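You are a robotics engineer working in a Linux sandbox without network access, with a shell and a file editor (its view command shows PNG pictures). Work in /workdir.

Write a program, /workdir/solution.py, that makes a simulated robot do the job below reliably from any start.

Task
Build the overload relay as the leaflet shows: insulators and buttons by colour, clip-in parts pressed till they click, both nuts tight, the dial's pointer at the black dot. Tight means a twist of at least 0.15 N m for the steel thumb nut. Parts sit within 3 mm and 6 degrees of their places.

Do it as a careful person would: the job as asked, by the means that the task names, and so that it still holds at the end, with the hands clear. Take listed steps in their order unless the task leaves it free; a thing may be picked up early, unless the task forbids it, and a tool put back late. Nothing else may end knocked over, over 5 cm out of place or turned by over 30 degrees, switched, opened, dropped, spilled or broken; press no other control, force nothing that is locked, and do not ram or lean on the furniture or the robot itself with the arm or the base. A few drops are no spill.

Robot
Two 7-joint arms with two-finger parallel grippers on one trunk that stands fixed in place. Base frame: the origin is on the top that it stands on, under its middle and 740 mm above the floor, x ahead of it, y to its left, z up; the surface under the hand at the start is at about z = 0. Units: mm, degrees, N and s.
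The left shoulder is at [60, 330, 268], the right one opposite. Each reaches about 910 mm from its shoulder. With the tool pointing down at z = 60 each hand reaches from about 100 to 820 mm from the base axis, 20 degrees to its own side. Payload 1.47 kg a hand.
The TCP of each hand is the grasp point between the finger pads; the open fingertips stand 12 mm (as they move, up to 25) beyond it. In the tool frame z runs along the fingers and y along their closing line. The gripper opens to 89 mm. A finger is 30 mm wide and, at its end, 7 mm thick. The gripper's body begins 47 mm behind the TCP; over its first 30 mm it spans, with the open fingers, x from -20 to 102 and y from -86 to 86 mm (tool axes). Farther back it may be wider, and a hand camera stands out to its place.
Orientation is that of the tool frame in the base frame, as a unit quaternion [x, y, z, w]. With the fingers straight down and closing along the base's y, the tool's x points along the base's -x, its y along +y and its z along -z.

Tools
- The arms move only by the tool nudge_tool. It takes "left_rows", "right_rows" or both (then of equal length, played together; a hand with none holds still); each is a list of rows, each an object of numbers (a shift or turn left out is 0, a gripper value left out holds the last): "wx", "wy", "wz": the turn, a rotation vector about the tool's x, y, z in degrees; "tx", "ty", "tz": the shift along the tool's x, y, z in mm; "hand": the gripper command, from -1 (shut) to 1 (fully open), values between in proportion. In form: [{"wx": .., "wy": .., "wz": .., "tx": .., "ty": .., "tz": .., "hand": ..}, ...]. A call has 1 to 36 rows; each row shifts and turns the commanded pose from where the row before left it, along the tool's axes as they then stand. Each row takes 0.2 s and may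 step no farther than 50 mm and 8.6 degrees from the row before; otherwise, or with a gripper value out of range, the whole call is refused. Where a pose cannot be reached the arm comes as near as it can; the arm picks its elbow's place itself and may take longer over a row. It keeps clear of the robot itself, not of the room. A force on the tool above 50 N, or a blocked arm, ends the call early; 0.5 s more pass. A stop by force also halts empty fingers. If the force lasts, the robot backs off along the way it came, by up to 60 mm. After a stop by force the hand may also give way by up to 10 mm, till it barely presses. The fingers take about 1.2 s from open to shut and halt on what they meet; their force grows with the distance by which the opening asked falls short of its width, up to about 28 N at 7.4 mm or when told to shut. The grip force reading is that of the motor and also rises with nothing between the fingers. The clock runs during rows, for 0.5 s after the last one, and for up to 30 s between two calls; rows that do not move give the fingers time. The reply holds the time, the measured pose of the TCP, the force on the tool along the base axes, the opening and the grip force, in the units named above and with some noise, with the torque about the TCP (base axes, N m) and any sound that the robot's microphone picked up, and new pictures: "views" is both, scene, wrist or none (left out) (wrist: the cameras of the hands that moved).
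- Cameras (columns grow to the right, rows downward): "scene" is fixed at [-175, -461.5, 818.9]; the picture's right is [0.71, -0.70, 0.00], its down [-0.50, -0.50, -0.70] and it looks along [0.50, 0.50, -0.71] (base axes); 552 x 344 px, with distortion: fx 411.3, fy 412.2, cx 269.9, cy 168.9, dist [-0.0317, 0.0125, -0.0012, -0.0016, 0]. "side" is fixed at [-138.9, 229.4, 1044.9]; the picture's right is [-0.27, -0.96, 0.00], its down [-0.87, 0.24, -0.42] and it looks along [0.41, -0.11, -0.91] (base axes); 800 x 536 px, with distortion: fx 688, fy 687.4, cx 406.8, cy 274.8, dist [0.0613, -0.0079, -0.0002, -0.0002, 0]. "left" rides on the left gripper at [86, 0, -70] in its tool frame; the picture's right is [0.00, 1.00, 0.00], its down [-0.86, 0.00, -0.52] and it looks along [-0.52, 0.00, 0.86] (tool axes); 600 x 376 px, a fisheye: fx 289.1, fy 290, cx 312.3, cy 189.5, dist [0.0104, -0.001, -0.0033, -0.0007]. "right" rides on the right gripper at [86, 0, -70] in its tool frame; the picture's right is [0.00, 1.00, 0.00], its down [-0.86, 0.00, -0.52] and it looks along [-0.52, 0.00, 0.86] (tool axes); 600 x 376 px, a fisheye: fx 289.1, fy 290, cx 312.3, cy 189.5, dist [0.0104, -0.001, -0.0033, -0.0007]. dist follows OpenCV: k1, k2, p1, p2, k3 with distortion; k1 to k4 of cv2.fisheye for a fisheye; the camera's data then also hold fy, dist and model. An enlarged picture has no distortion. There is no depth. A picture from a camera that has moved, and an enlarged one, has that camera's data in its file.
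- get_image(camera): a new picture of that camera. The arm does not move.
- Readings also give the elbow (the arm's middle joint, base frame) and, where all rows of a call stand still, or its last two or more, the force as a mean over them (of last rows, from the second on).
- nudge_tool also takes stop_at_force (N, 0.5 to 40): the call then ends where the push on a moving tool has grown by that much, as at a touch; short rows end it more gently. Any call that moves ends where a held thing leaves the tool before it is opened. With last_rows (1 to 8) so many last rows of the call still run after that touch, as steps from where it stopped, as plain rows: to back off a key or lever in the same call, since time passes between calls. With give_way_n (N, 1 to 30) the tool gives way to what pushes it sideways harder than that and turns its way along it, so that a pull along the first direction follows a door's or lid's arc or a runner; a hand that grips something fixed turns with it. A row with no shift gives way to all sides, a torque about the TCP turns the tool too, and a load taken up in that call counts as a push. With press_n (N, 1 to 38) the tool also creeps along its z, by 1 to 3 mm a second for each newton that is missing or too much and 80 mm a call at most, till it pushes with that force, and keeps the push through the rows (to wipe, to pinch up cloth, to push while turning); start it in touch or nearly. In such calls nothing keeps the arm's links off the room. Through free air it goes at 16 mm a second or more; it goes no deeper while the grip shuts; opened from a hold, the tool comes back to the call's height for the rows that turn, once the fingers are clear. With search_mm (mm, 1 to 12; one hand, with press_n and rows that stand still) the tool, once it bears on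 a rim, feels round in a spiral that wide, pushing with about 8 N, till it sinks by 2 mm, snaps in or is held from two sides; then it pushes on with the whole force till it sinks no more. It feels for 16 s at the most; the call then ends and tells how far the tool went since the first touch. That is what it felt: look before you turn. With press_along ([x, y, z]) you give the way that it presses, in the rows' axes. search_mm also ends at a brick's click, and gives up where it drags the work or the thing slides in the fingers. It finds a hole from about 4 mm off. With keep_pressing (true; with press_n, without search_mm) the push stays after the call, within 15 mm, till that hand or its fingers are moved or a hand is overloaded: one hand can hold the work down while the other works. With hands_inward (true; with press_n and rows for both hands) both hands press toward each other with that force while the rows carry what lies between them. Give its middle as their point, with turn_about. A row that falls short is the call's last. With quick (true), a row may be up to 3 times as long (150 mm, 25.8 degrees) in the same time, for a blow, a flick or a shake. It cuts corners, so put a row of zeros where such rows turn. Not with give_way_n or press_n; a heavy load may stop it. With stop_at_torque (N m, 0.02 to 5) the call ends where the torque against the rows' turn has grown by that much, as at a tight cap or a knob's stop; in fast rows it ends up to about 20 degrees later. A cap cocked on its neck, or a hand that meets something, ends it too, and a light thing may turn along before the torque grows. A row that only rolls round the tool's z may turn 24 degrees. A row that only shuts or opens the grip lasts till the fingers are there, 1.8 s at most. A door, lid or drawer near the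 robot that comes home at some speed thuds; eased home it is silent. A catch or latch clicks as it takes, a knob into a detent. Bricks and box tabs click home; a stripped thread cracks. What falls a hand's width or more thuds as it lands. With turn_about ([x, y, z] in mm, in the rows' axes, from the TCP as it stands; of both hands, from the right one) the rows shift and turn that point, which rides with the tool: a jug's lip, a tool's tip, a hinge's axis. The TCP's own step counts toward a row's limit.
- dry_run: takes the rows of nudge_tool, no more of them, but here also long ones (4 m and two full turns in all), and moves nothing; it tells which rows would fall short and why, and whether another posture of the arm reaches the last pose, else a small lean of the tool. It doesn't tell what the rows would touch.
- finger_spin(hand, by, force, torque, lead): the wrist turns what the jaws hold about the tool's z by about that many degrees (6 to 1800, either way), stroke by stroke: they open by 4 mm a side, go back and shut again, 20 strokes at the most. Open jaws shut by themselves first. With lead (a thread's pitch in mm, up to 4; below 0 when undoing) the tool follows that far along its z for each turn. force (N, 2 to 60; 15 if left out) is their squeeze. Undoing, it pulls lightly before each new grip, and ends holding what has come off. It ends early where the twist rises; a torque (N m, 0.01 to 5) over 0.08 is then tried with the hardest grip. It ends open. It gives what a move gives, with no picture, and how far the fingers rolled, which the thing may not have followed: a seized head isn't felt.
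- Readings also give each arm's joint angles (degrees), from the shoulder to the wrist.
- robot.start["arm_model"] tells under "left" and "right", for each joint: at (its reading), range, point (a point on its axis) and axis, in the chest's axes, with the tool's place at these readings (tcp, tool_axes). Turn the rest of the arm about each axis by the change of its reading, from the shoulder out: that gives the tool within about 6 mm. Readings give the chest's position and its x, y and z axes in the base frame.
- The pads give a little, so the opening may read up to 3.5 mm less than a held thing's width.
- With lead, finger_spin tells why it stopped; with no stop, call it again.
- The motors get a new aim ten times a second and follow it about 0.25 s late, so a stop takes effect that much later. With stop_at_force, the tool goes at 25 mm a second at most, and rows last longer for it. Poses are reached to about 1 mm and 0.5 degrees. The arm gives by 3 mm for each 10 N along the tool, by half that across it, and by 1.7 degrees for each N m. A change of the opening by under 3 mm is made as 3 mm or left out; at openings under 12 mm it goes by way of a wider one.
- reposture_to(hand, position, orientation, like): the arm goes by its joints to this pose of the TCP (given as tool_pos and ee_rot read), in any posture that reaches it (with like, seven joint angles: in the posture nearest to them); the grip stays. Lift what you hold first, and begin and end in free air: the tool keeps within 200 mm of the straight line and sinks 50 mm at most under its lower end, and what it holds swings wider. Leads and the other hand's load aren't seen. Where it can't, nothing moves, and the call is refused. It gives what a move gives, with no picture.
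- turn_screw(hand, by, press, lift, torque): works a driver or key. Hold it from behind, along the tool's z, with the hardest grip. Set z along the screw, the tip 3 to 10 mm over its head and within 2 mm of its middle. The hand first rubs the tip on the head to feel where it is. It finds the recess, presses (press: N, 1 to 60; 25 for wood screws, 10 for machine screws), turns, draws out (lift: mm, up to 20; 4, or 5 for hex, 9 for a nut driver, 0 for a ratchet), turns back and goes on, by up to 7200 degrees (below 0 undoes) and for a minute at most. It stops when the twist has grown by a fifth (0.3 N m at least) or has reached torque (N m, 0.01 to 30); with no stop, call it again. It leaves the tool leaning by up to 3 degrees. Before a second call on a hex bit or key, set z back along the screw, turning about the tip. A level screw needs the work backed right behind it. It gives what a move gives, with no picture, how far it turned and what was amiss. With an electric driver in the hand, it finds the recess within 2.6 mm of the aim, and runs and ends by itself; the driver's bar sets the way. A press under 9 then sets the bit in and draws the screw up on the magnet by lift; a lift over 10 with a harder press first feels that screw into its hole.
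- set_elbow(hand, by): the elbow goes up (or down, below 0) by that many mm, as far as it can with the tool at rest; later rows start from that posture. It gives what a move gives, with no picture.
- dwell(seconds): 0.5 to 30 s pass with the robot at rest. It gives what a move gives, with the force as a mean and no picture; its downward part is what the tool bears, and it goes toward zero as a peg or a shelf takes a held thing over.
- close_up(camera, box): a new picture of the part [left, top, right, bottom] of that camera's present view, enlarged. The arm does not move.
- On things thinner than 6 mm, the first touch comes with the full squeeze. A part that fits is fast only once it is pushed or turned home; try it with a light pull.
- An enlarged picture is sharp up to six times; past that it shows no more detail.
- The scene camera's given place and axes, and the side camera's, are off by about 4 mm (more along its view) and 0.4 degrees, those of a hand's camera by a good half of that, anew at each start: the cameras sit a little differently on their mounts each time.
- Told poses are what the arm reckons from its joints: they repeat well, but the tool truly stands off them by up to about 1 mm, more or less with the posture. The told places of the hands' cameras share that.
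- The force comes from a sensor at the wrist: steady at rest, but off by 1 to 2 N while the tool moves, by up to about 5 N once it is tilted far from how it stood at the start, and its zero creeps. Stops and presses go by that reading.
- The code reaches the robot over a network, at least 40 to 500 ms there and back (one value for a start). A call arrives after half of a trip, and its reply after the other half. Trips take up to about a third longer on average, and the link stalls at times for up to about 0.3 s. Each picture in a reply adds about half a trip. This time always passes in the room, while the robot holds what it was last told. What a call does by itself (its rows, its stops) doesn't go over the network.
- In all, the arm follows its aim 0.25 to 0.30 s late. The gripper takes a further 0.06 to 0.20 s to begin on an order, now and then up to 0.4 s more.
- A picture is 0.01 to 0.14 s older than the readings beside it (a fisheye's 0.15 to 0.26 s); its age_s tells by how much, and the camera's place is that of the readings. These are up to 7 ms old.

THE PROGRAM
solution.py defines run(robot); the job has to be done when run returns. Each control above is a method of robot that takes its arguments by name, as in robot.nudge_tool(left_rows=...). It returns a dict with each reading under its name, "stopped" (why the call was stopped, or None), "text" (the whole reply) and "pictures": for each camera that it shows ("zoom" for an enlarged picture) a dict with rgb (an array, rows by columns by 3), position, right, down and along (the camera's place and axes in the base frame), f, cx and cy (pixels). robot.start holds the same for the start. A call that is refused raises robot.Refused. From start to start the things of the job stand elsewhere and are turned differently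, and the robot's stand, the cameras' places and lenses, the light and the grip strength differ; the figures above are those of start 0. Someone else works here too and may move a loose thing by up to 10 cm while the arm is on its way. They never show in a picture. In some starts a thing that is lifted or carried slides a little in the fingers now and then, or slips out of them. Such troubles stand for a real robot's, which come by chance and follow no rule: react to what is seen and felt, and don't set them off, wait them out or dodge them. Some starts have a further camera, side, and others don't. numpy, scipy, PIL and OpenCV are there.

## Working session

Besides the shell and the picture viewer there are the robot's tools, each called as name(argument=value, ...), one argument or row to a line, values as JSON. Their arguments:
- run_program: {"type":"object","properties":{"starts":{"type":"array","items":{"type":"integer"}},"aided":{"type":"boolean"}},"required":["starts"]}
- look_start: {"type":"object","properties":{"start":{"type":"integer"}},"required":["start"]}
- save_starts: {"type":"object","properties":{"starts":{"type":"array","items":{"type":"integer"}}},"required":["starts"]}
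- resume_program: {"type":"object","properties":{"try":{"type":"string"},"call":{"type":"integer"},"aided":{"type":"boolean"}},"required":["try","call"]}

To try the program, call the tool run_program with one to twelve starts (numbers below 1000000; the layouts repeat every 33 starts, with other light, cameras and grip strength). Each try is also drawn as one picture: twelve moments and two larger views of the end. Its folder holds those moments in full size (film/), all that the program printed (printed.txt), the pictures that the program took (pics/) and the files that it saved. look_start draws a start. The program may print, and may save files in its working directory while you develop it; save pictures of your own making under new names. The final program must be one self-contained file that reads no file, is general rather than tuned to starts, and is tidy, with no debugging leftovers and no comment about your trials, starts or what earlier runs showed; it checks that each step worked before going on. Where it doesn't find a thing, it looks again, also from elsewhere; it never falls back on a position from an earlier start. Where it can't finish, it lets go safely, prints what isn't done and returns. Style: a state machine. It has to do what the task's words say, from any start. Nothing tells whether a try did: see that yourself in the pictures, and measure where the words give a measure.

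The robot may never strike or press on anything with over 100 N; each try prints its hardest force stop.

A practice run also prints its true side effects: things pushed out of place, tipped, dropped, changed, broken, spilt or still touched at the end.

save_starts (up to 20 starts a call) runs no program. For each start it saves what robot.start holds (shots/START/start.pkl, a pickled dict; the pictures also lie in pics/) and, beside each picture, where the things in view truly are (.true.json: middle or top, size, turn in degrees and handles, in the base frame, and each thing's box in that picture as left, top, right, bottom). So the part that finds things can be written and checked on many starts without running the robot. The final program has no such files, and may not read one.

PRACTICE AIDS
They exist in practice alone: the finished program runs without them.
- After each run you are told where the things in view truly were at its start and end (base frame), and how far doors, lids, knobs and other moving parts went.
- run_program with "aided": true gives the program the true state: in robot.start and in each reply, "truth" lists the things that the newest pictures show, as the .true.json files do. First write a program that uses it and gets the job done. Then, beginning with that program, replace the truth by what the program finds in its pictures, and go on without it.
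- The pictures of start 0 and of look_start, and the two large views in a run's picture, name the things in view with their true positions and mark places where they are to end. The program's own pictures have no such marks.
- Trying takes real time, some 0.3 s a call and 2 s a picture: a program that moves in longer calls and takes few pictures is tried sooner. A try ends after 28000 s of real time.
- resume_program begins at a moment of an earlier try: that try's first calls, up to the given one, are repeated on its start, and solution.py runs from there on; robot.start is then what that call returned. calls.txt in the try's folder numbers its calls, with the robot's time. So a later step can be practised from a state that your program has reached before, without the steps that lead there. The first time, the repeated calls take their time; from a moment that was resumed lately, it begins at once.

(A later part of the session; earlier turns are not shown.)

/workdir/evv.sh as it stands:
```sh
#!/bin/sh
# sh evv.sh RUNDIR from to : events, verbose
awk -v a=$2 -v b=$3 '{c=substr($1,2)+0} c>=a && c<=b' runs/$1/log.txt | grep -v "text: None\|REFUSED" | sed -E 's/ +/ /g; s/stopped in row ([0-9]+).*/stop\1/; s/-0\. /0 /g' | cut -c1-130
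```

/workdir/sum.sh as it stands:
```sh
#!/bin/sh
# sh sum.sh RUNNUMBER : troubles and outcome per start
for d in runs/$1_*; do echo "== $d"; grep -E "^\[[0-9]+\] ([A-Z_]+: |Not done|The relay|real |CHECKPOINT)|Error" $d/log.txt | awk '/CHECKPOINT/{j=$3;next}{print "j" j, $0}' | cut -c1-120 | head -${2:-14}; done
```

```bash
cd /workdir && ls runs | tail -30
```

```text
034_start127
035_start127
036_start127
037_start127
039_start105
040_start105
041_start101
041_start104
041_start132
041_start136
041_start140
041_start155
041_start160
041_start161
041_start162
041_start168
041_start171
041_start180
042_start133
042_start139
042_start141
042_start142
042_start144
042_start145
042_start146
042_start148
042_start149
042_start151
042_start152
042_start204
```

```bash
cd /workdir && sh sum.sh 042 9 | cut -c1-220 | head -150
```

```text
== runs/042_start133
j18 [1098] The relay is built.
j18 [1098] real 1897 s, cpu 98 s, calls 1098, pictures 289
== runs/042_start139
j18 [1080] The relay is built.
j18 [1080] real 2208 s, cpu 119 s, calls 1080, pictures 292
== runs/042_start141
j18 [1068] The relay is built.
j18 [1068] real 1870 s, cpu 138 s, calls 1068, pictures 285
== runs/042_start142
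j6 [394] PICK: the contact block is not where it was
j13 [838] AIM: the right arm was stopped on its way
j13 [1141] SEARCH: no cover is to be seen
j13 [1434] SEARCH: no cover is to be seen
j13 [1751] SEARCH: no cover is to be seen
j13 [1753] Not done: cover, thumb nut, thumb nut, red button, blue button, dial
j13 [1753] real 3469 s, cpu 913 s, calls 1753, pictures 588
== runs/042_start144
j6 [434] SET_DOWN: the right arm was stopped on its way
j18 [1287] The relay is built.
j18 [1287] real 2218 s, cpu 167 s, calls 1287, pictures 350
== runs/042_start145
j18 [1099] The relay is built.
j18 [1099] real 2030 s, cpu 102 s, calls 1099, pictures 286
== runs/042_start146
j18 [1127] The relay is built.
j18 [1127] real 2058 s, cpu 130 s, calls 1127, pictures 288
== runs/042_start148
j3 [223] PICK: the heater is not where it was
j18 [1085] The relay is built.
j18 [1085] real 1995 s, cpu 106 s, calls 1085, pictures 290
== runs/042_start149
j15 [886] PICK: the left hand was stopped on its way
j18 [1127] The relay is built.
j18 [1127] real 1940 s, cpu 116 s, calls 1127, pictures 312
== runs/042_start151
j18 [1045] The relay is built.
j18 [1045] real 2125 s, cpu 102 s, calls 1045, pictures 272
== runs/042_start152
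j18 [1134] The relay is built.
j18 [1134] real 1972 s, cpu 115 s, calls 1134, pictures 299
== runs/042_start204
j6 [436] PICK: the contact block is not where it was
j18 [1229] The relay is built.
j18 [1229] real 2096 s, cpu 150 s, calls 1229, pictures 322
```

```bash
cd /workdir; sh evv.sh 042_start142 805 870 | cut -c1-260 | head -90; ls runs/042_start142 runs/042_start142/film
```

```text
[806] fixture right 9 1.48 [-0.45 -0.48 -0.04] [ 0.05 -0.21 -0.16]
[807] fixture left 1 1.64 [-0.44 -1.01 -1.02] [-0.19 -0.2 -0.24]
[809] in hand 2 1 [1.0, 1.0] [ 0.34 -0.65 -0.06] [0 -0.2 0 ]
[810] corrected [ -0.4 0.1 -36.9] [0.3 0.2 0.2] [1. 1. 0.] 0.001 gap 12.7 
[811] touch [-0.3 -0.1 0.1] [ 0. 0 -0.] [1. 1. 1.] 0.01 gap 12.7 stop14
[812] press 5 give [-0.2 -0.2 0.1] [0 -0.3 0 ] [0. 1. 5.] 0.029 gap 12.7 
[817] fixture right 9 1.45 [-0.29 -0.21 0.08] [ 0.06 -0.27 -0.17]
[818] fixture left 1 1.63 [-0.5 -0.98 -1.03] [-0.2 -0.23 -0.28]
[820] seated 1 0.87 [ 0.06 -0.35 -0.14] [-2.5 -0.6 1. ]
[820] CHECKPOINT 13
[820] pick cover right FIT 26 0.0 40 [ 39. 15. 0. 116. 0 49. -68.]
[828] seen 0.88 [0.88 0.98 0.96] [1.12 0.11]
[831] seen 0.88 [0.88 0.97 0.98] [0.33 0.04]
[833] gap 26.0 26
[836] in hand 1 36 [0.78] [0.16 0.93 0.21] [ 0.1 -0.1 -0.1]
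[836] room 5 [8.1, 7.2]
[838] AIM: the right arm was stopped on its way
[838] text: stopped (right hand): the held thing left the tool; the commanded pose is now the measured one None
[860] studied cover [365.4 89.7 28.1] [-0.15 -0.07 0.99] 0.04 9.8 0.4
runs/042_start142:
calls.txt
film
film.png
log.pkl
log.txt
pics
printed.txt
solution.py

runs/042_start142/film:
00_0s.png
01_88s.png
02_181s.png
03_356s.png
04_690s.png
05_952s.png
06_1303s.png
07_1787s.png
08_2439s.png
09_2858s.png
10_3338s.png
11_3783s.png
```

```bash
cd /workdir && cat src/sd_main.py
```

```text
# ---------------------------------------------------------------------------------------
# The state machine
# ---------------------------------------------------------------------------------------

MOST_SETBACKS, MOST_TRIES_IN_HAND = 16, 3


class State(enum.Enum):
    LOOK_ROUND, CHOOSE, SEARCH, PICK, REGRIP, SET_DOWN, AIM, INSERT, FASTEN, CHECK, RECOVER, FINISH, DONE = range(13)


class Builder:
    """Each state is a method that does its step and gives the next state; any trouble leads to RECOVER."""

    def __init__(self, robot):
        self.rig = Rig(robot)
        self.world, self.scout, self.carrier = self.rig.world, Scout(self.rig), Carrier(self.rig)
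        self.jobs = list(JOBS)
        self.thing = self.plan = self.fitter = self.last_place = None
        self.is_oriented, self.setbacks, self.tries_in_hand = False, 0, 0

    def run(self, state=State.LOOK_ROUND):
        while state is not State.DONE:
            if self.setbacks > MOST_SETBACKS:
                state = State.FINISH
            try:
                state = getattr(self, state.name.lower())()
            except Trouble as trouble:
                print(f"{state.name}: {trouble}")
                print("   text:", self.rig.reading["stopped"], self.rig.reading.get("heard"))  #D
                self.setbacks += 1
                state = State.RECOVER

    def candidates(self):
        return sorted(self.world.loose(self.jobs[0].kind), key=lambda thing: -thing.merit)

    def look_round(self):
        self.scout.rise()
        self.scout.find_bench()
        hand = self.scout.find_leaflet()
        self.scout.calibrate(hand)
        self.scout.calibrate(other_hand(hand))
        self.scout.expect_stocked_parts()
        self.is_oriented, self.last_place = True, self.world.bench[:3, 3]
        self.scout.survey(lambda: not self.world.missing())
        return State.CHOOSE

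    def choose(self):
        """Chooses a part for the next job or, if no hand can take one, a part that lies in the way."""
        if not self.jobs:
            return State.FINISH
        checkpoint(self.rig, len(JOBS) - len(self.jobs))  #D
        if not self.candidates():
            return State.SEARCH
        self.thing = self.candidates()[0]
        self.last_place = self.thing.centre
        for thing in self.candidates() + self.world.neighbours(self.thing):
            with contextlib.suppress(OutOfReach):
                self.thing, self.plan, self.last_place = thing, self.carrier.plan_pick(thing), thing.centre
                return State.PICK
        self.setbacks += 3
        raise Trouble(f"no hand can take the {self.thing.name}")

    def search(self):
        self.scout.recover_lost(self.last_place, self.candidates)
        if not self.candidates():
            self.setbacks += 5
            raise Trouble(f"no {self.jobs[0].kind.name} is to be seen")
        return State.CHOOSE

    def pick(self):
        self.tries_in_hand = 0
        self.carrier.pick(self.thing, *self.plan)
        return State.REGRIP

    def regrip(self):
        """Changes the hold on the part, by way of the other hand or the table, till it serves to fit it."""
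        self.fitter = None
        if self.thing.kind is self.jobs[0].kind and self.tries_in_hand < MOST_TRIES_IN_HAND:
            with contextlib.suppress(OutOfReach):
                if self.carrier.hold.use is Use.PASS:
                    self.carrier.pass_over()
                if self.carrier.hold.use is Use.FIT:
                    self.fitter = Fitter(self.rig, self.carrier, self.jobs[0])
                    return State.AIM
        return State.SET_DOWN

    def set_down(self):
        self.carrier.set_down()
        self.setbacks, self.last_place = self.setbacks + 1, self.world.things[-1].centre
        return State.SEARCH

    def aim(self):
        self.fitter.bring()
        return State.INSERT

    def insert(self):
        self.fitter.insert()
        return State.FASTEN

    def fasten(self):
        self.fitter.fasten()
        return State.CHECK

    def check(self):
        """A part that is home ends its job; one that stands in its guides is fastened again; any other is fetched anew."""
        fitter, job = self.fitter, self.jobs[0]
        offset = fitter.inspect()
        if offset is not None:
            distance, angle = apart(offset, np.eye(4))
            if fitter.is_fastened and distance < 2.5 and angle < 5:
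                self.world.things.append(Thing(job.kind, self.world.bench @ fitter.place, is_fitted=True))
                self.jobs.pop(0)
                self.fitter, self.setbacks = None, 0
                return State.CHOOSE
            if np.hypot(*offset[:2, 3]) < 2.5 and angle_between(offset[:3, 2], Z) < 5:
                self.setbacks += 3
                fitter.retake(offset)
                return State.FASTEN
            self.world.things.append(Thing(job.kind, fitter.seat @ offset))
        self.fitter, self.last_place = None, fitter.seat[:3, 3]
        raise Trouble(f"the {job.kind.name} does not sit in its place")

    def recover(self):
        """Finds out whether the part is still held, and gets the hands into free air."""
        carrier, fitter = self.carrier, self.fitter
        self.rig.pause(1.5)
        if not self.is_oriented:
            return State.LOOK_ROUND
        self.leave_engaged_part()
        if carrier.hand and not carrier.is_holding():
            self.last_place = carrier.held[:3, 3]
            carrier.let_go(0)
        for hand in sorted(HANDS, key=lambda hand: hand == carrier.hand):
            self.rig.withdraw(hand)
        if carrier.is_holding():
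            self.tries_in_hand += 1
            return State.REGRIP
        if fitter and fitter.is_over_seat():
            fitter.come_back()
            return State.CHECK
        self.fitter = None
        if self.thing in self.world.things:
            self.world.things.remove(self.thing)
        return State.SEARCH

    def leave_engaged_part(self):
        if self.fitter and self.fitter.is_engaged and self.carrier.hand:
            self.fitter.release()

    def finish(self):
        """Puts down what is held, clears the hands and tells what is not done."""
        with contextlib.suppress(Trouble):
            self.leave_engaged_part()
            if self.carrier.is_holding():
                self.carrier.set_down()
        for hand in HANDS:
            with contextlib.suppress(Trouble):
                self.rig.travel(hand, self.rig.rests[hand])
        print("Not done: " + ", ".join(job.kind.name for job in self.jobs) if self.jobs else "The relay is built.")
        return State.DONE


def run(robot):
    Builder(robot).run()
```

```bash
cd /workdir && cat src/sa_scout.py src/s9_sight.py
```

```text
# ---------------------------------------------------------------------------------------
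# Looking round
# ---------------------------------------------------------------------------------------

HIGH = 385.0
LEAFLET_ROOM = Shape([box(800, 330, 0, 280, at=(0, 275), edges="")])


class Scout:
    """lost: the kinds of which a part may have fallen; dismissed: what was taken for such a part, wrongly."""

    def __init__(self, rig):
        self.rig, self.world = rig, rig.world
        self.sways = itertools.cycle([(0, 0), (-90, 0), (0, 70), (0, -140), (90, 70)])
        self.lost, self.dismissed = set(), []

    def rise(self):
        """Lifts both hands, each time to another place."""
        sway, rows = next(self.sways), {}
        for hand in HANDS:
            tool = self.rig.tool(hand)
            way = np.array([*sway, max(HIGH - tool[2, 3], 0)])
            rows[f"{hand}_rows"] = [row_of(shift(*way @ tool[:3, :3] / 6))] * 6
        self.rig.call("nudge_tool", **rows)

    def find_bench(self):
        """Finds the fixture in the wide pictures of both hands."""
        guess = shift(300, 0, -5) @ turn(z=-90)
        sightings = []
        for hand in HANDS:
            view = self.rig.snap(hand)
            _, pose = spot_fixture(view, guess, 480, 5.0, np.arange(-66, 67, 6))
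            sightings.append(spot_fixture(view, pose, 300, 3.0, np.arange(-8, 9)))
        score, pose = max(sightings, key=lambda sighting: sighting[0])
        print("bench", [s[0] for s in sightings], pose[:3, 3].round(1), heading(pose[:, 0]).round(1))  #D
        if score < 0.65:
            raise Trouble("the fixture is not in sight")
        self.set_bench(pose)

    def set_bench(self, bench):
        self.world.bench = bench
        self.world.stands = [(FIXTURE, bench), (PIN_STAND, bench @ PIN_STAND_AT), (BARRIER_STAND, bench @ BARRIER_STAND_AT)]

    def look_at(self, hands, target, distance, slants, sight=24.0, away=None, points=None):
        """Brings a camera to look at a point, as near the first slant as it can; tells which."""
        poses = looking_poses(target, distance, slants, sight)
        costs = np.repeat(np.abs(np.array(slants) - slants[0]) / 15, len(poses) // len(slants))
        if away is not None:
            costs = costs + 4 * (1 - unit(np.cross(poses[:, :3, 1], Z)) @ away)
        planners = {hand: self.rig.planner(hand) for hand in hands}
        return self.rig.look_from(planners, poses, costs, [target + 80 * Z] if points is None else points, self.rig.travel)

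    def find_leaflet(self):
        bench = self.world.bench
        self.world.leaflet = [(LEAFLET_ROOM, bench)]
        self.rig.make_room(bench[:3, 3])
        target = apply(bench, (0, 215, 90))
        hand = self.look_at(HANDS, target, 480, (25, 15, 35), 12.0, bench[:3, 1])
        foot, score = find_leaflet([self.rig.snap(hand)], bench)
        print("leaflet", hand, score, (inverse(bench) @ foot)[:2, 3], heading((inverse(bench) @ foot)[:, 0]))  #D
        if score < 0.3:
            raise Trouble("the leaflet is not in sight")
        self.world.leaflet = [(LEAFLET, foot @ face) for face in LEAFLET_FACES]
        self.rig.make_room(bench[:3, 3])
        return hand

    def calibrate(self, hand):
        bench = self.world.bench
        target = apply(bench, (0, 0, 20))
        views, poses = [], []
        for slant, bearing in ((28, 0), (5, 90), (45, 90), (28, 180)):
            self.look_at([hand], target, 250, (slant, slant + 8, slant - 8), 22.0, (bench @ turn(z=bearing))[:3, 0])
            view = self.rig.snap(hand, target, 250)
            pose, share = locate_fixture(view, bench)
            print("  calib view", share, (inverse(bench) @ pose)[:3, 3].round(1), self.rig.posture(hand).round())  #D
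            if share > 0.5:
                views.append(view)
                poses.append(pose)
        if len(views) < 3:
            raise Trouble("the fixture is not plain to see")
        self.rig.whites[hand] = white_of(views, poses)
        self.rig.mounts[hand], bench = calibrate(views, poses)
        print("calib", hand, self.rig.mounts[hand].round(2), bench[:3, 3].round(2), turn_of(bench).round(2))  #D
        self.set_bench(bench)

    def expect_stocked_parts(self):
        bench = self.world.bench
        self.world.things = ([Thing(KINDS["barrier"], bench @ BARRIER_STAND_AT @ shift(u, 0, 8)) for u in (-22, 22)]
                             + [Thing(KINDS["copper pin"], bench @ PIN_STAND_AT @ shift(u, 20, 8)) for u in (-44, 0, 44)])

    def survey(self, is_done):
        """Looks the table over, where most is still unseen first, and then again from aside."""
        grid = np.mgrid[TABLE_LOW[0] + 15:TABLE_HIGH[0]:25, TABLE_LOW[1] + 15:TABLE_HIGH[1] - 30:25, 16:17].reshape(3, -1).T
        points = apply(self.world.bench, grid)
        likely = 1 / (1 + (grid[:, 0] / 480) ** 8 + (grid[:, 1] / 290) ** 8)
        likely[behind_bodies(apply(self.world.bench, 1e4 * Z), points, self.world.leaflet)] = 0
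        tiles = np.linalg.norm(grid[::3, None] - grid, axis=2) < 190
        for slants, least in (((0, 12, 24, 36), 6), ((30, 42, 18), 3)):
            unseen = likely.copy()
            while not is_done() and (tiles @ unseen).max() > least:
                best = np.argmax(tiles @ unseen)
                tile, target = tiles[best], points[::3][best]
                try:
                    hand = self.look_at(HANDS, target, 420, slants, 20.0, points=points[tile & (unseen > 0)])
                    view = self.scan(hand, target, 410)
                    hidden = view.hidden(points, self.world.bodies())
                    unseen[view.inside(view.project(points), 15) & ~hidden] = 0
                except OutOfReach:
                    pass
                unseen[tile] *= 0.4

    def recover_lost(self, place, is_done):
        """Looks for what is missing: round a place, from above and from aside, and then everywhere."""
        self.lost, self.dismissed = self.world.missing(), []
        target = np.array([*place[:2], self.world.bench[2, 3] + 15])
        points = target + [(x, y, 0) for x in range(-90, 91, 45) for y in range(-90, 91, 45)]
        for slants in ((0, 12, 24, 36), (36, 24, 48)):
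            with contextlib.suppress(OutOfReach):
                self.rig.make_room(target)
                self.scan(self.look_at(HANDS, target, 360, slants, 20.0, points=points), target, 380)
            if not self.world.missing():
                return
        self.survey(is_done)

    def is_in_doubt(self, view, thing):
        world = self.world
        return (view.inside(view.project(thing.centre)) and share_in_view(view, world, thing) > 0.8
                and (thing.merit < GOOD_MERIT or world.shortfall(thing.kind) < 0 or recognise(view, world, thing).merit < FAIR_MERIT))

    def scan(self, hand, target, width):
        """Brings the world up to date with what a hand's camera shows round a point."""
        view, world = self.rig.snap(hand, target, width), self.world
        doubted, suspects = [thing for thing in world.loose() if self.is_in_doubt(view, thing)], []
        world.things = [thing for thing in world.things if thing not in doubted]
        for patch in Search(view, world).patches():
            closer = Search(self.rig.snap(hand, patch.spot, max(1.3 * patch.extent + 30, 130)), world)
            for detail in closer.patches():
                thing = closer.explain(detail, self.lost)
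                if thing:
                    print("found", thing.name, thing.centre.round(1), thing.pose[2, :3].round(2), round(thing.merit, 2))  #D
                    world.things.append(thing)
                    suspects.append(thing)
                else:
                    suspects += [Thing(kind, shift(*detail.spot - kind.shape.centre), 0) for kind in closer.kinds_like(detail)]
        for thing in doubted:
            print("doubted", thing.name, thing.centre.round(), round(thing.merit, 2), thing.kind in world.missing(), world.is_vacant(thing.centre))  #D
            if thing.merit > GOOD_MERIT and world.shortfall(thing.kind) > 0 and world.is_vacant(thing.centre):
                world.things.append(thing)
        for suspect in sorted(suspects, key=lambda thing: -thing.merit):
            is_new = all(other.kind is not suspect.kind or apart(other.pose, suspect.pose)[0] > 15 for other in self.dismissed)
            if suspect.kind in self.lost and (suspect in world.things or is_new and world.shortfall(suspect.kind) > 0):
                self.study(suspect)
        return view

    def study(self, suspect):
        """Looks from three sides at what may be a fallen part."""
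        rig, world, place, reach = self.rig, self.world, suspect.centre, suspect.shape.reach
        points = place + reach * np.array([X, -X, Y, -Y])
        hands, views = HANDS, []
        rig.make_room(place)
        for bearing in (0, 120, 240):
            with contextlib.suppress(OutOfReach):
                hands = [self.look_at(hands, place, 200 + reach, (35, 25, 45), away=turn(z=bearing)[:3, 0], points=points)]
                views.append(rig.snap(*hands, place, 3 * reach + 30))
        world.things = [thing for thing in world.things if thing is not suspect]
        if len(views) > 1:
            studied = Study(views, world, suspect.kind, place).result()
            if studied.merit > FAIR_MERIT and world.is_vacant(studied.centre):
                suspect = Thing(suspect.kind, studied.pose, max(suspect.merit, studied.merit + 0.1))
        (world.things if suspect.merit > FAIR_MERIT else self.dismissed).append(suspect)


# ---------------------------------------------------------------------------------------
# Finding loose parts: edges that nothing known explains are matched with the parts' outlines
# ---------------------------------------------------------------------------------------

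COARSE = 4
BEARINGS = 12
FAIR_MERIT, GOOD_MERIT = 0.5, 0.7


def tints(rgb, white):
    """For each colour name: which pixels could be of it."""
    red, green, blue = np.moveaxis(np.log((rgb + 4.0) / white), -1, 0)
    warm, cold = red - green, blue - green
    plain = (np.abs(warm) < 0.16) & (np.abs(cold + 0.04) < 0.18)
    golden = (cold < -0.35) & (warm < 0.4)
    return {"red": (warm > 0.5) & (warm + cold > 0.3), "rust": warm > 0.4,
            "copper": (warm > 0.12) & (cold < -0.12), "blue": (cold > 0.3) & (warm < -0.2),
            "yellow": golden, "brass": golden, "white": plain, "grey": plain}


def disc(radius):
    return cv2.getStructuringElement(cv2.MORPH_ELLIPSE, (2 * int(np.ceil(radius)) + 1,) * 2)


def edges_of(image, least):
    """The pixels on edges, and twice the angle of the edges' normals."""
    across, down = (cv2.Sobel(image, cv2.CV_32F, *order, scale=125) for order in ((1, 0), (0, 1)))
    least = max(least, 3.0 * float(np.median(np.hypot(across, down)[::4, ::4].max(2))))
    edges = cv2.Canny(across.astype(np.int16), down.astype(np.int16), least, 2 * least, L2gradient=True) > 0
    return edges, np.arctan2(2 * dots(across, down), dots(across, across) - dots(down, down))


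def best_of(guesses, count):
    return sorted(guesses, key=lambda guess: -guess[0])[:count]


def stride_for(shape):
    return 0.7 + shape.reach / 40


def in_front(view, bodies, point, radius):
    """Those bodies that may hide something within a radius of a point."""
    ray = point - view.eye
    offsets = np.array([apply(pose, shape.centre) for shape, pose in bodies]) - view.eye
    aside = np.linalg.norm(offsets - np.clip(offsets @ ray / (ray @ ray), 0, 1)[:, None] * ray, axis=1)
    return [body for body, distance in zip(bodies, aside) if distance < body[0].reach + radius]


def in_sight(view, bodies):
    """Those bodies that may show in a picture."""
    corners = view.rays(np.array([(0, 0), (1, 0), (1, 1), (0, 1)]) * view.size)
    inward = unit(np.cross(corners, np.roll(corners, -1, 0)))
    return [(shape, pose) for shape, pose in bodies
            if np.all(inward @ (apply(pose, shape.centre) - view.eye) > -shape.reach)]


def colour_fit(view, shape, pose, blockers):
    """How well a picture has a shape's colours where they belong, and the share of it that is in sight."""
    corners = view.project(apply(pose, shape.corners))
    pixels = np.stack(np.meshgrid(*np.linspace(corners.min(0), corners.max(0), 56).T), -1).reshape(-1, 2)
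    points = view.eye + unit(view.rays(pixels)) * np.linalg.norm(apply(pose, shape.centre) - view.eye)
    hit = shape.first_hit(apply(inverse(pose), view.eye), apply(inverse(pose), points))
    seen = (hit >= 0) & view.inside(pixels)
    seen[seen] = ~view.hidden(points[seen], blockers)
    if seen.sum() < 20:
        return 0.0, 0.0
    names = np.array([s.colour for s in shape.solids])[hit[seen]]
    columns, rows = np.round(pixels[seen]).astype(int).T
    rgb = view.tone[rows, columns] ** 2 - 12
    dark = rgb.max(1) < 0.65 * np.percentile(rgb.max(1), 70)
    fitting = dict(tints(rgb, view.white), hole=0.2 + 0.8 * dark)
    if abs(pose[2, 2]) > 0.7:  # On its rim, a part mirrors the table, and its pointer may stand anywhere.
        fitting.update(bright=fitting["grey"], black=dark)
    shares = [fits[names == name].mean() for name, fits in fitting.items() if np.sum(names == name) > 8]
    return np.prod(shares) ** (1 / max(len(shares), 1)), seen.sum() / np.sum(hit >= 0)


def merit_of(share_of_edges, colour, in_view):
    return share_of_edges * min(colour / 0.65, 1) * min(in_view / 0.7, 1)


class Patch:
    """A group of edges that nothing known explains."""

    def __init__(self, search, mask):
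        pixels = np.argwhere(mask & search.unexplained)[:, ::-1]
        self.mask, self.middle, self.half = mask, (pixels.min(0) + pixels.max(0)) / 2, np.ptp(pixels, axis=0) / 2
        self.extent = 2 * np.linalg.norm(self.half) / search.scale
        self.spot = search.view.on_level(self.middle, search.height)
        self.is_line = min(cv2.minAreaRect(pixels.astype(np.float32))[1]) < 2 * search.scale


class Search:
    """The search of one picture for loose parts."""

    def __init__(self, view, world):
        self.view, self.world, self.height = view, world, world.bench[2, 3] + 10
        self.scale = view.scale_at(view.on_level(view.size / 2, self.height))
        smooth = cv2.GaussianBlur(view.tone, (0, 0), 0.7)
        edges, bearing = edges_of(smooth, 70)
        self.nearness = np.array([
            cv2.distanceTransform(np.uint8(~(edges & (np.cos(bearing - 2 * np.pi * k / BEARINGS) > 0.72))), cv2.DIST_L2, 3)
            for k in range(BEARINGS)])
        self.tints = tints(smooth ** 2 - 12, view.white)
        without_shadows = smooth - 0.8 * smooth.mean(2, keepdims=True)
        self.unexplained = edges_of(without_shadows, 70)[0] & self.bare()

    def bare(self):
        """The pixels that should show the bare table, or the bare top of a plate."""
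        view, bench = self.view, self.world.bench
        pixels = np.stack(np.meshgrid(*[np.arange(COARSE // 2, n, COARSE) for n in view.size]), -1)
        rays = view.rays(pixels.reshape(-1, 2))
        depth = (bench[2, 3] - view.eye[2]) / np.minimum(rays[:, 2], -1e-3)
        spots = apply(inverse(bench), view.eye + rays * depth[:, None])[:, :2]
        ground = np.all((spots > TABLE_LOW) & (spots < TABLE_HIGH), 1).astype(int)
        plates = [shape.solids[0] for shape, _ in self.world.plates()]
        for shape, pose in in_sight(view, self.world.bodies() + view.hands):
            eye, local = apply(inverse(pose), view.eye), rays @ pose[:3, :3]
            for solid in shape.solids:
                entry = solid.entry(eye, local, -shape.leeway)
                nearer = entry < depth
                depth[nearer] = entry[nearer]
                on_top = eye[2] + local[nearer, 2] * entry[nearer] > solid.centre[2] + solid.half[2] - 0.1
                ground[nearer] = 2 * on_top * (solid in plates)
        ground[behind_balls(view.eye, view.eye + rays * depth[:, None], view.arm_balls)] = 0
        ground = ground.reshape(pixels.shape[:2])
        bare = sum(cv2.erode(np.uint8(ground == k), disc(2.5 * self.scale / COARSE)) for k in (1, 2))
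        return cv2.resize(bare, tuple(view.size), interpolation=cv2.INTER_NEAREST) > 0

    def patches(self):
        """Gives patch after patch, the largest first, leaving out what is found meanwhile."""
        known = list(self.world.things)
        while self.unexplained.any():
            _, labels = cv2.connectedComponents(cv2.dilate(np.uint8(self.unexplained), disc(3 * self.scale)))
            sizes = np.bincount(labels[self.unexplained])
            if sizes.max() < 14 * self.scale:
                return
            patch = Patch(self, labels == sizes.argmax())
            if not patch.is_line:
                yield patch
            covered = np.zeros(labels.shape, np.uint8)
            for thing in self.world.things:
                if thing not in known:
                    known.append(thing)
                    pixels = self.view.project(apply(thing.pose, thing.shape.point))
                    cv2.fillConvexPoly(covered, cv2.convexHull(np.int32(pixels)), 1)
            covered = cv2.dilate(covered, disc(3 * self.scale)) > 0
            explained = np.sum(covered & patch.mask & self.unexplained) > 5 * self.scale
            self.unexplained &= ~covered if explained else ~(covered | patch.mask)

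    def kinds_like(self, patch):
        return [kind for kind in KINDS.values()
                if patch.extent > 0.55 * kind.shape.reach and np.sum(self.tints[kind.tint] & patch.mask) > 8 * self.scale ** 2]

    def explain(self, patch, lost):
        """The part that accounts best for a patch, if any does; lost: the kinds of which one may have fallen."""
        guesses = []
        for kind, level in itertools.product(self.kinds_like(patch), self.world.levels(patch.spot, patch.extent / 2 + 8)):
            for attitudes in kind.attitudes if kind in lost else kind.laid:
                tried = [self.slide(kind.shape, attitude, level, patch) for attitude in attitudes]
                guesses += [(*guess, kind) for guess in best_of(tried, 2)]
        things = [examine(self.view, self.world, kind, pose) for score, pose, kind in best_of(guesses, 10) if score > 0.55]
        return max(filter(self.is_credible, things), key=self.weight, default=None)

    def weight(self, thing):
        return (thing.merit - 0.3) * thing.shape.reach ** 0.3 + 0.3 * (self.world.shortfall(thing.kind) > 0)

    def is_credible(self, thing):
        return thing.merit > FAIR_MERIT and abs(self.world.hovering(thing.shape, thing.pose)) < 3 and self.world.is_vacant(thing.centre)

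    def meets(self, pixels, normals, moves, stride):
        """How well an outline meets the edges after each of several moves across the picture."""
        moved = np.round(pixels).astype(np.int32)[:, None] + np.round(moves).astype(np.int32)
        columns, rows = np.clip(moved, 0, self.view.size - 1).T
        bearings = np.round(np.arctan2(normals[:, 1], normals[:, 0]) * BEARINGS / np.pi).astype(int) % BEARINGS
        return np.maximum(1 - self.nearness[bearings, rows, columns] / (2.2 * stride), 0).mean(1)

    def slide(self, shape, attitude, level, patch):
        """How well a shape's outline meets the edges of a patch at best, and where."""
        view, stride = self.view, self.scale * stride_for(shape)
        pose = shift(z=level - shape.lowest(attitude)) @ attitude
        centre = apply(pose, shape.centre)
        pose = shift(*(view.on_level(patch.middle, centre[2]) - centre)) @ pose
        _, _, pixels, normals = view.edges(shape, pose, most=150)
        room = np.abs(patch.half - np.ptp(pixels, axis=0) / 2) + (0.3 * min(shape.reach, 40) + 2) * self.scale
        moves = np.stack(np.meshgrid(*[np.arange(-r, r + 1, stride) for r in room]), -1).reshape(-1, 2)
        moves += patch.middle - (pixels.min(0) + pixels.max(0)) / 2
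        scores = self.meets(pixels, normals, moves, stride)
        move = view.on_level(patch.middle + moves[scores.argmax()], centre[2]) - view.on_level(patch.middle, centre[2])
        return (scores.max() - 0.2) * shape.reach ** 0.25, shift(*move) @ pose


def examine(view, world, kind, pose, but=None):
    """A part at rest near a pose, fitted to a picture, with a merit that tells how well it fits."""
    shape = kind.shape
    blockers = in_front(view, world.bodies(but), apply(pose, shape.centre), shape.reach + 5)
    fitted, share = fit_pose([view], shape, pose, level_spread(pose, 3, 0.4, 0.7, 8), (2.5, 1.5, 0.9, 0.6), blockers)
    colour, in_view = colour_fit(view, shape, fitted, blockers)
    examine.debug = share, colour, in_view  #D
    return Thing(kind, fitted, merit_of(share, colour, in_view))


def share_in_view(view, world, thing):
    return colour_fit(view, thing.shape, thing.pose, in_front(view, world.bodies(thing), thing.centre, thing.shape.reach))[1]


def recognise(view, world, thing):
    """A known part as a new picture shows it: at its place or, failing that, close by."""
    sightings = []
    for offset in itertools.product((0, -4, 4), repeat=2):
        sightings.append(examine(view, world, thing.kind, shift(*offset) @ thing.pose, thing))
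        if sightings[0].merit > 0.8:
            break
    return max(sightings, key=lambda seen: seen.merit - apart(seen.pose, thing.pose)[0] / 100)


class Study:
    """The search of pictures from several sides for a part that may lie any way up, or lean on something."""

    def __init__(self, views, world, kind, place):
        self.views, self.world, self.kind, self.shape, self.place = views, world, kind, kind.shape, place
        self.searches = [Search(view, world) for view in views]
        self.blockers = [body for body in world.bodies() if any(in_sight(view, [body]) for view in views)]
        stride, room = stride_for(kind.shape), 0.6 * kind.shape.reach + 10
        self.offsets = np.mgrid[-room:room:stride, -room:room:stride, -16:22:stride].reshape(3, -1).T
        self.strides = [stride * view.scale_at(place) for view in views]
        self.moves = [np.unique(np.round((view.project(place + self.offsets) - view.project(place)) / stride) * stride,
                                axis=0, return_inverse=True) for view, stride in zip(views, self.strides)]

    def rate(self, attitude):
        """How well the part's outlines meet the edges in an attitude at best, and where."""
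        pose = shift(*self.place - apply(attitude, self.shape.centre)) @ attitude
        scores = sum(search.meets(*search.view.edges(self.shape, pose, most=150)[2:], moves, stride)[which.ravel()]
                     for search, (moves, which), stride in zip(self.searches, self.moves, self.strides))
        scores *= self.shape.lowest(pose) + self.offsets[:, 2] > self.world.bench[2, 3] - 3
        return scores.max(), shift(*self.offsets[scores.argmax()]) @ pose

    def climb(self, guess):
        for angle in (24, 16, 12, 8, 6):
            guess, = best_of([guess] + [self.rate(turn(*side * angle * axis) @ guess[1]) for axis in (X, Y, Z) for side in SIDES], 1)
        return guess[1]

    def fit(self, pose):
        """The part fitted to all the pictures, whose cameras are each given a little play."""
        shape, views = self.shape, [copy.copy(view) for view in self.views]
        for reaches in ((2.5, 1.8), (1.3, 0.9), (0.7, 0.5)):
            pose, share = fit_pose(views, shape, pose, np.diag([2, 2, 2, 6, 6, 6]), reaches, self.blockers)
            for view in views:
                alone, _ = fit_pose([view], shape, pose, 0.7 * np.eye(6)[:, :3], reaches, self.blockers)
                view.camera = pose @ inverse(alone) @ view.camera
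        colours, in_view = np.array([colour_fit(view, shape, pose, self.blockers) for view in views]).T
        sunk = max(-self.world.hovering(shape, pose) - 1.2, 0)
        return Thing(self.kind, pose, merit_of(share, np.average(colours, weights=in_view + 1e-3), in_view.max()) - min(sunk / 10, 0.15))

    def result(self):
        guesses = [guess for group in self.kind.attitudes for guess in best_of(map(self.rate, group), 2)]
        thing = max((self.fit(self.climb(guess)) for guess in guesses), key=lambda thing: thing.merit)
        level = self.kind.levelled(thing.pose)
        hovering = self.world.hovering(self.shape, level)
        print("  studied", thing.name, thing.centre.round(1), thing.pose[2, :3].round(2), round(thing.merit, 2), round(apart(level, thing.pose)[1], 1), round(hovering, 1))  #D
        if apart(level, thing.pose)[1] < 5 and abs(hovering) < 2.5:
            thing.pose = shift(z=-hovering) @ level
        return thing
```

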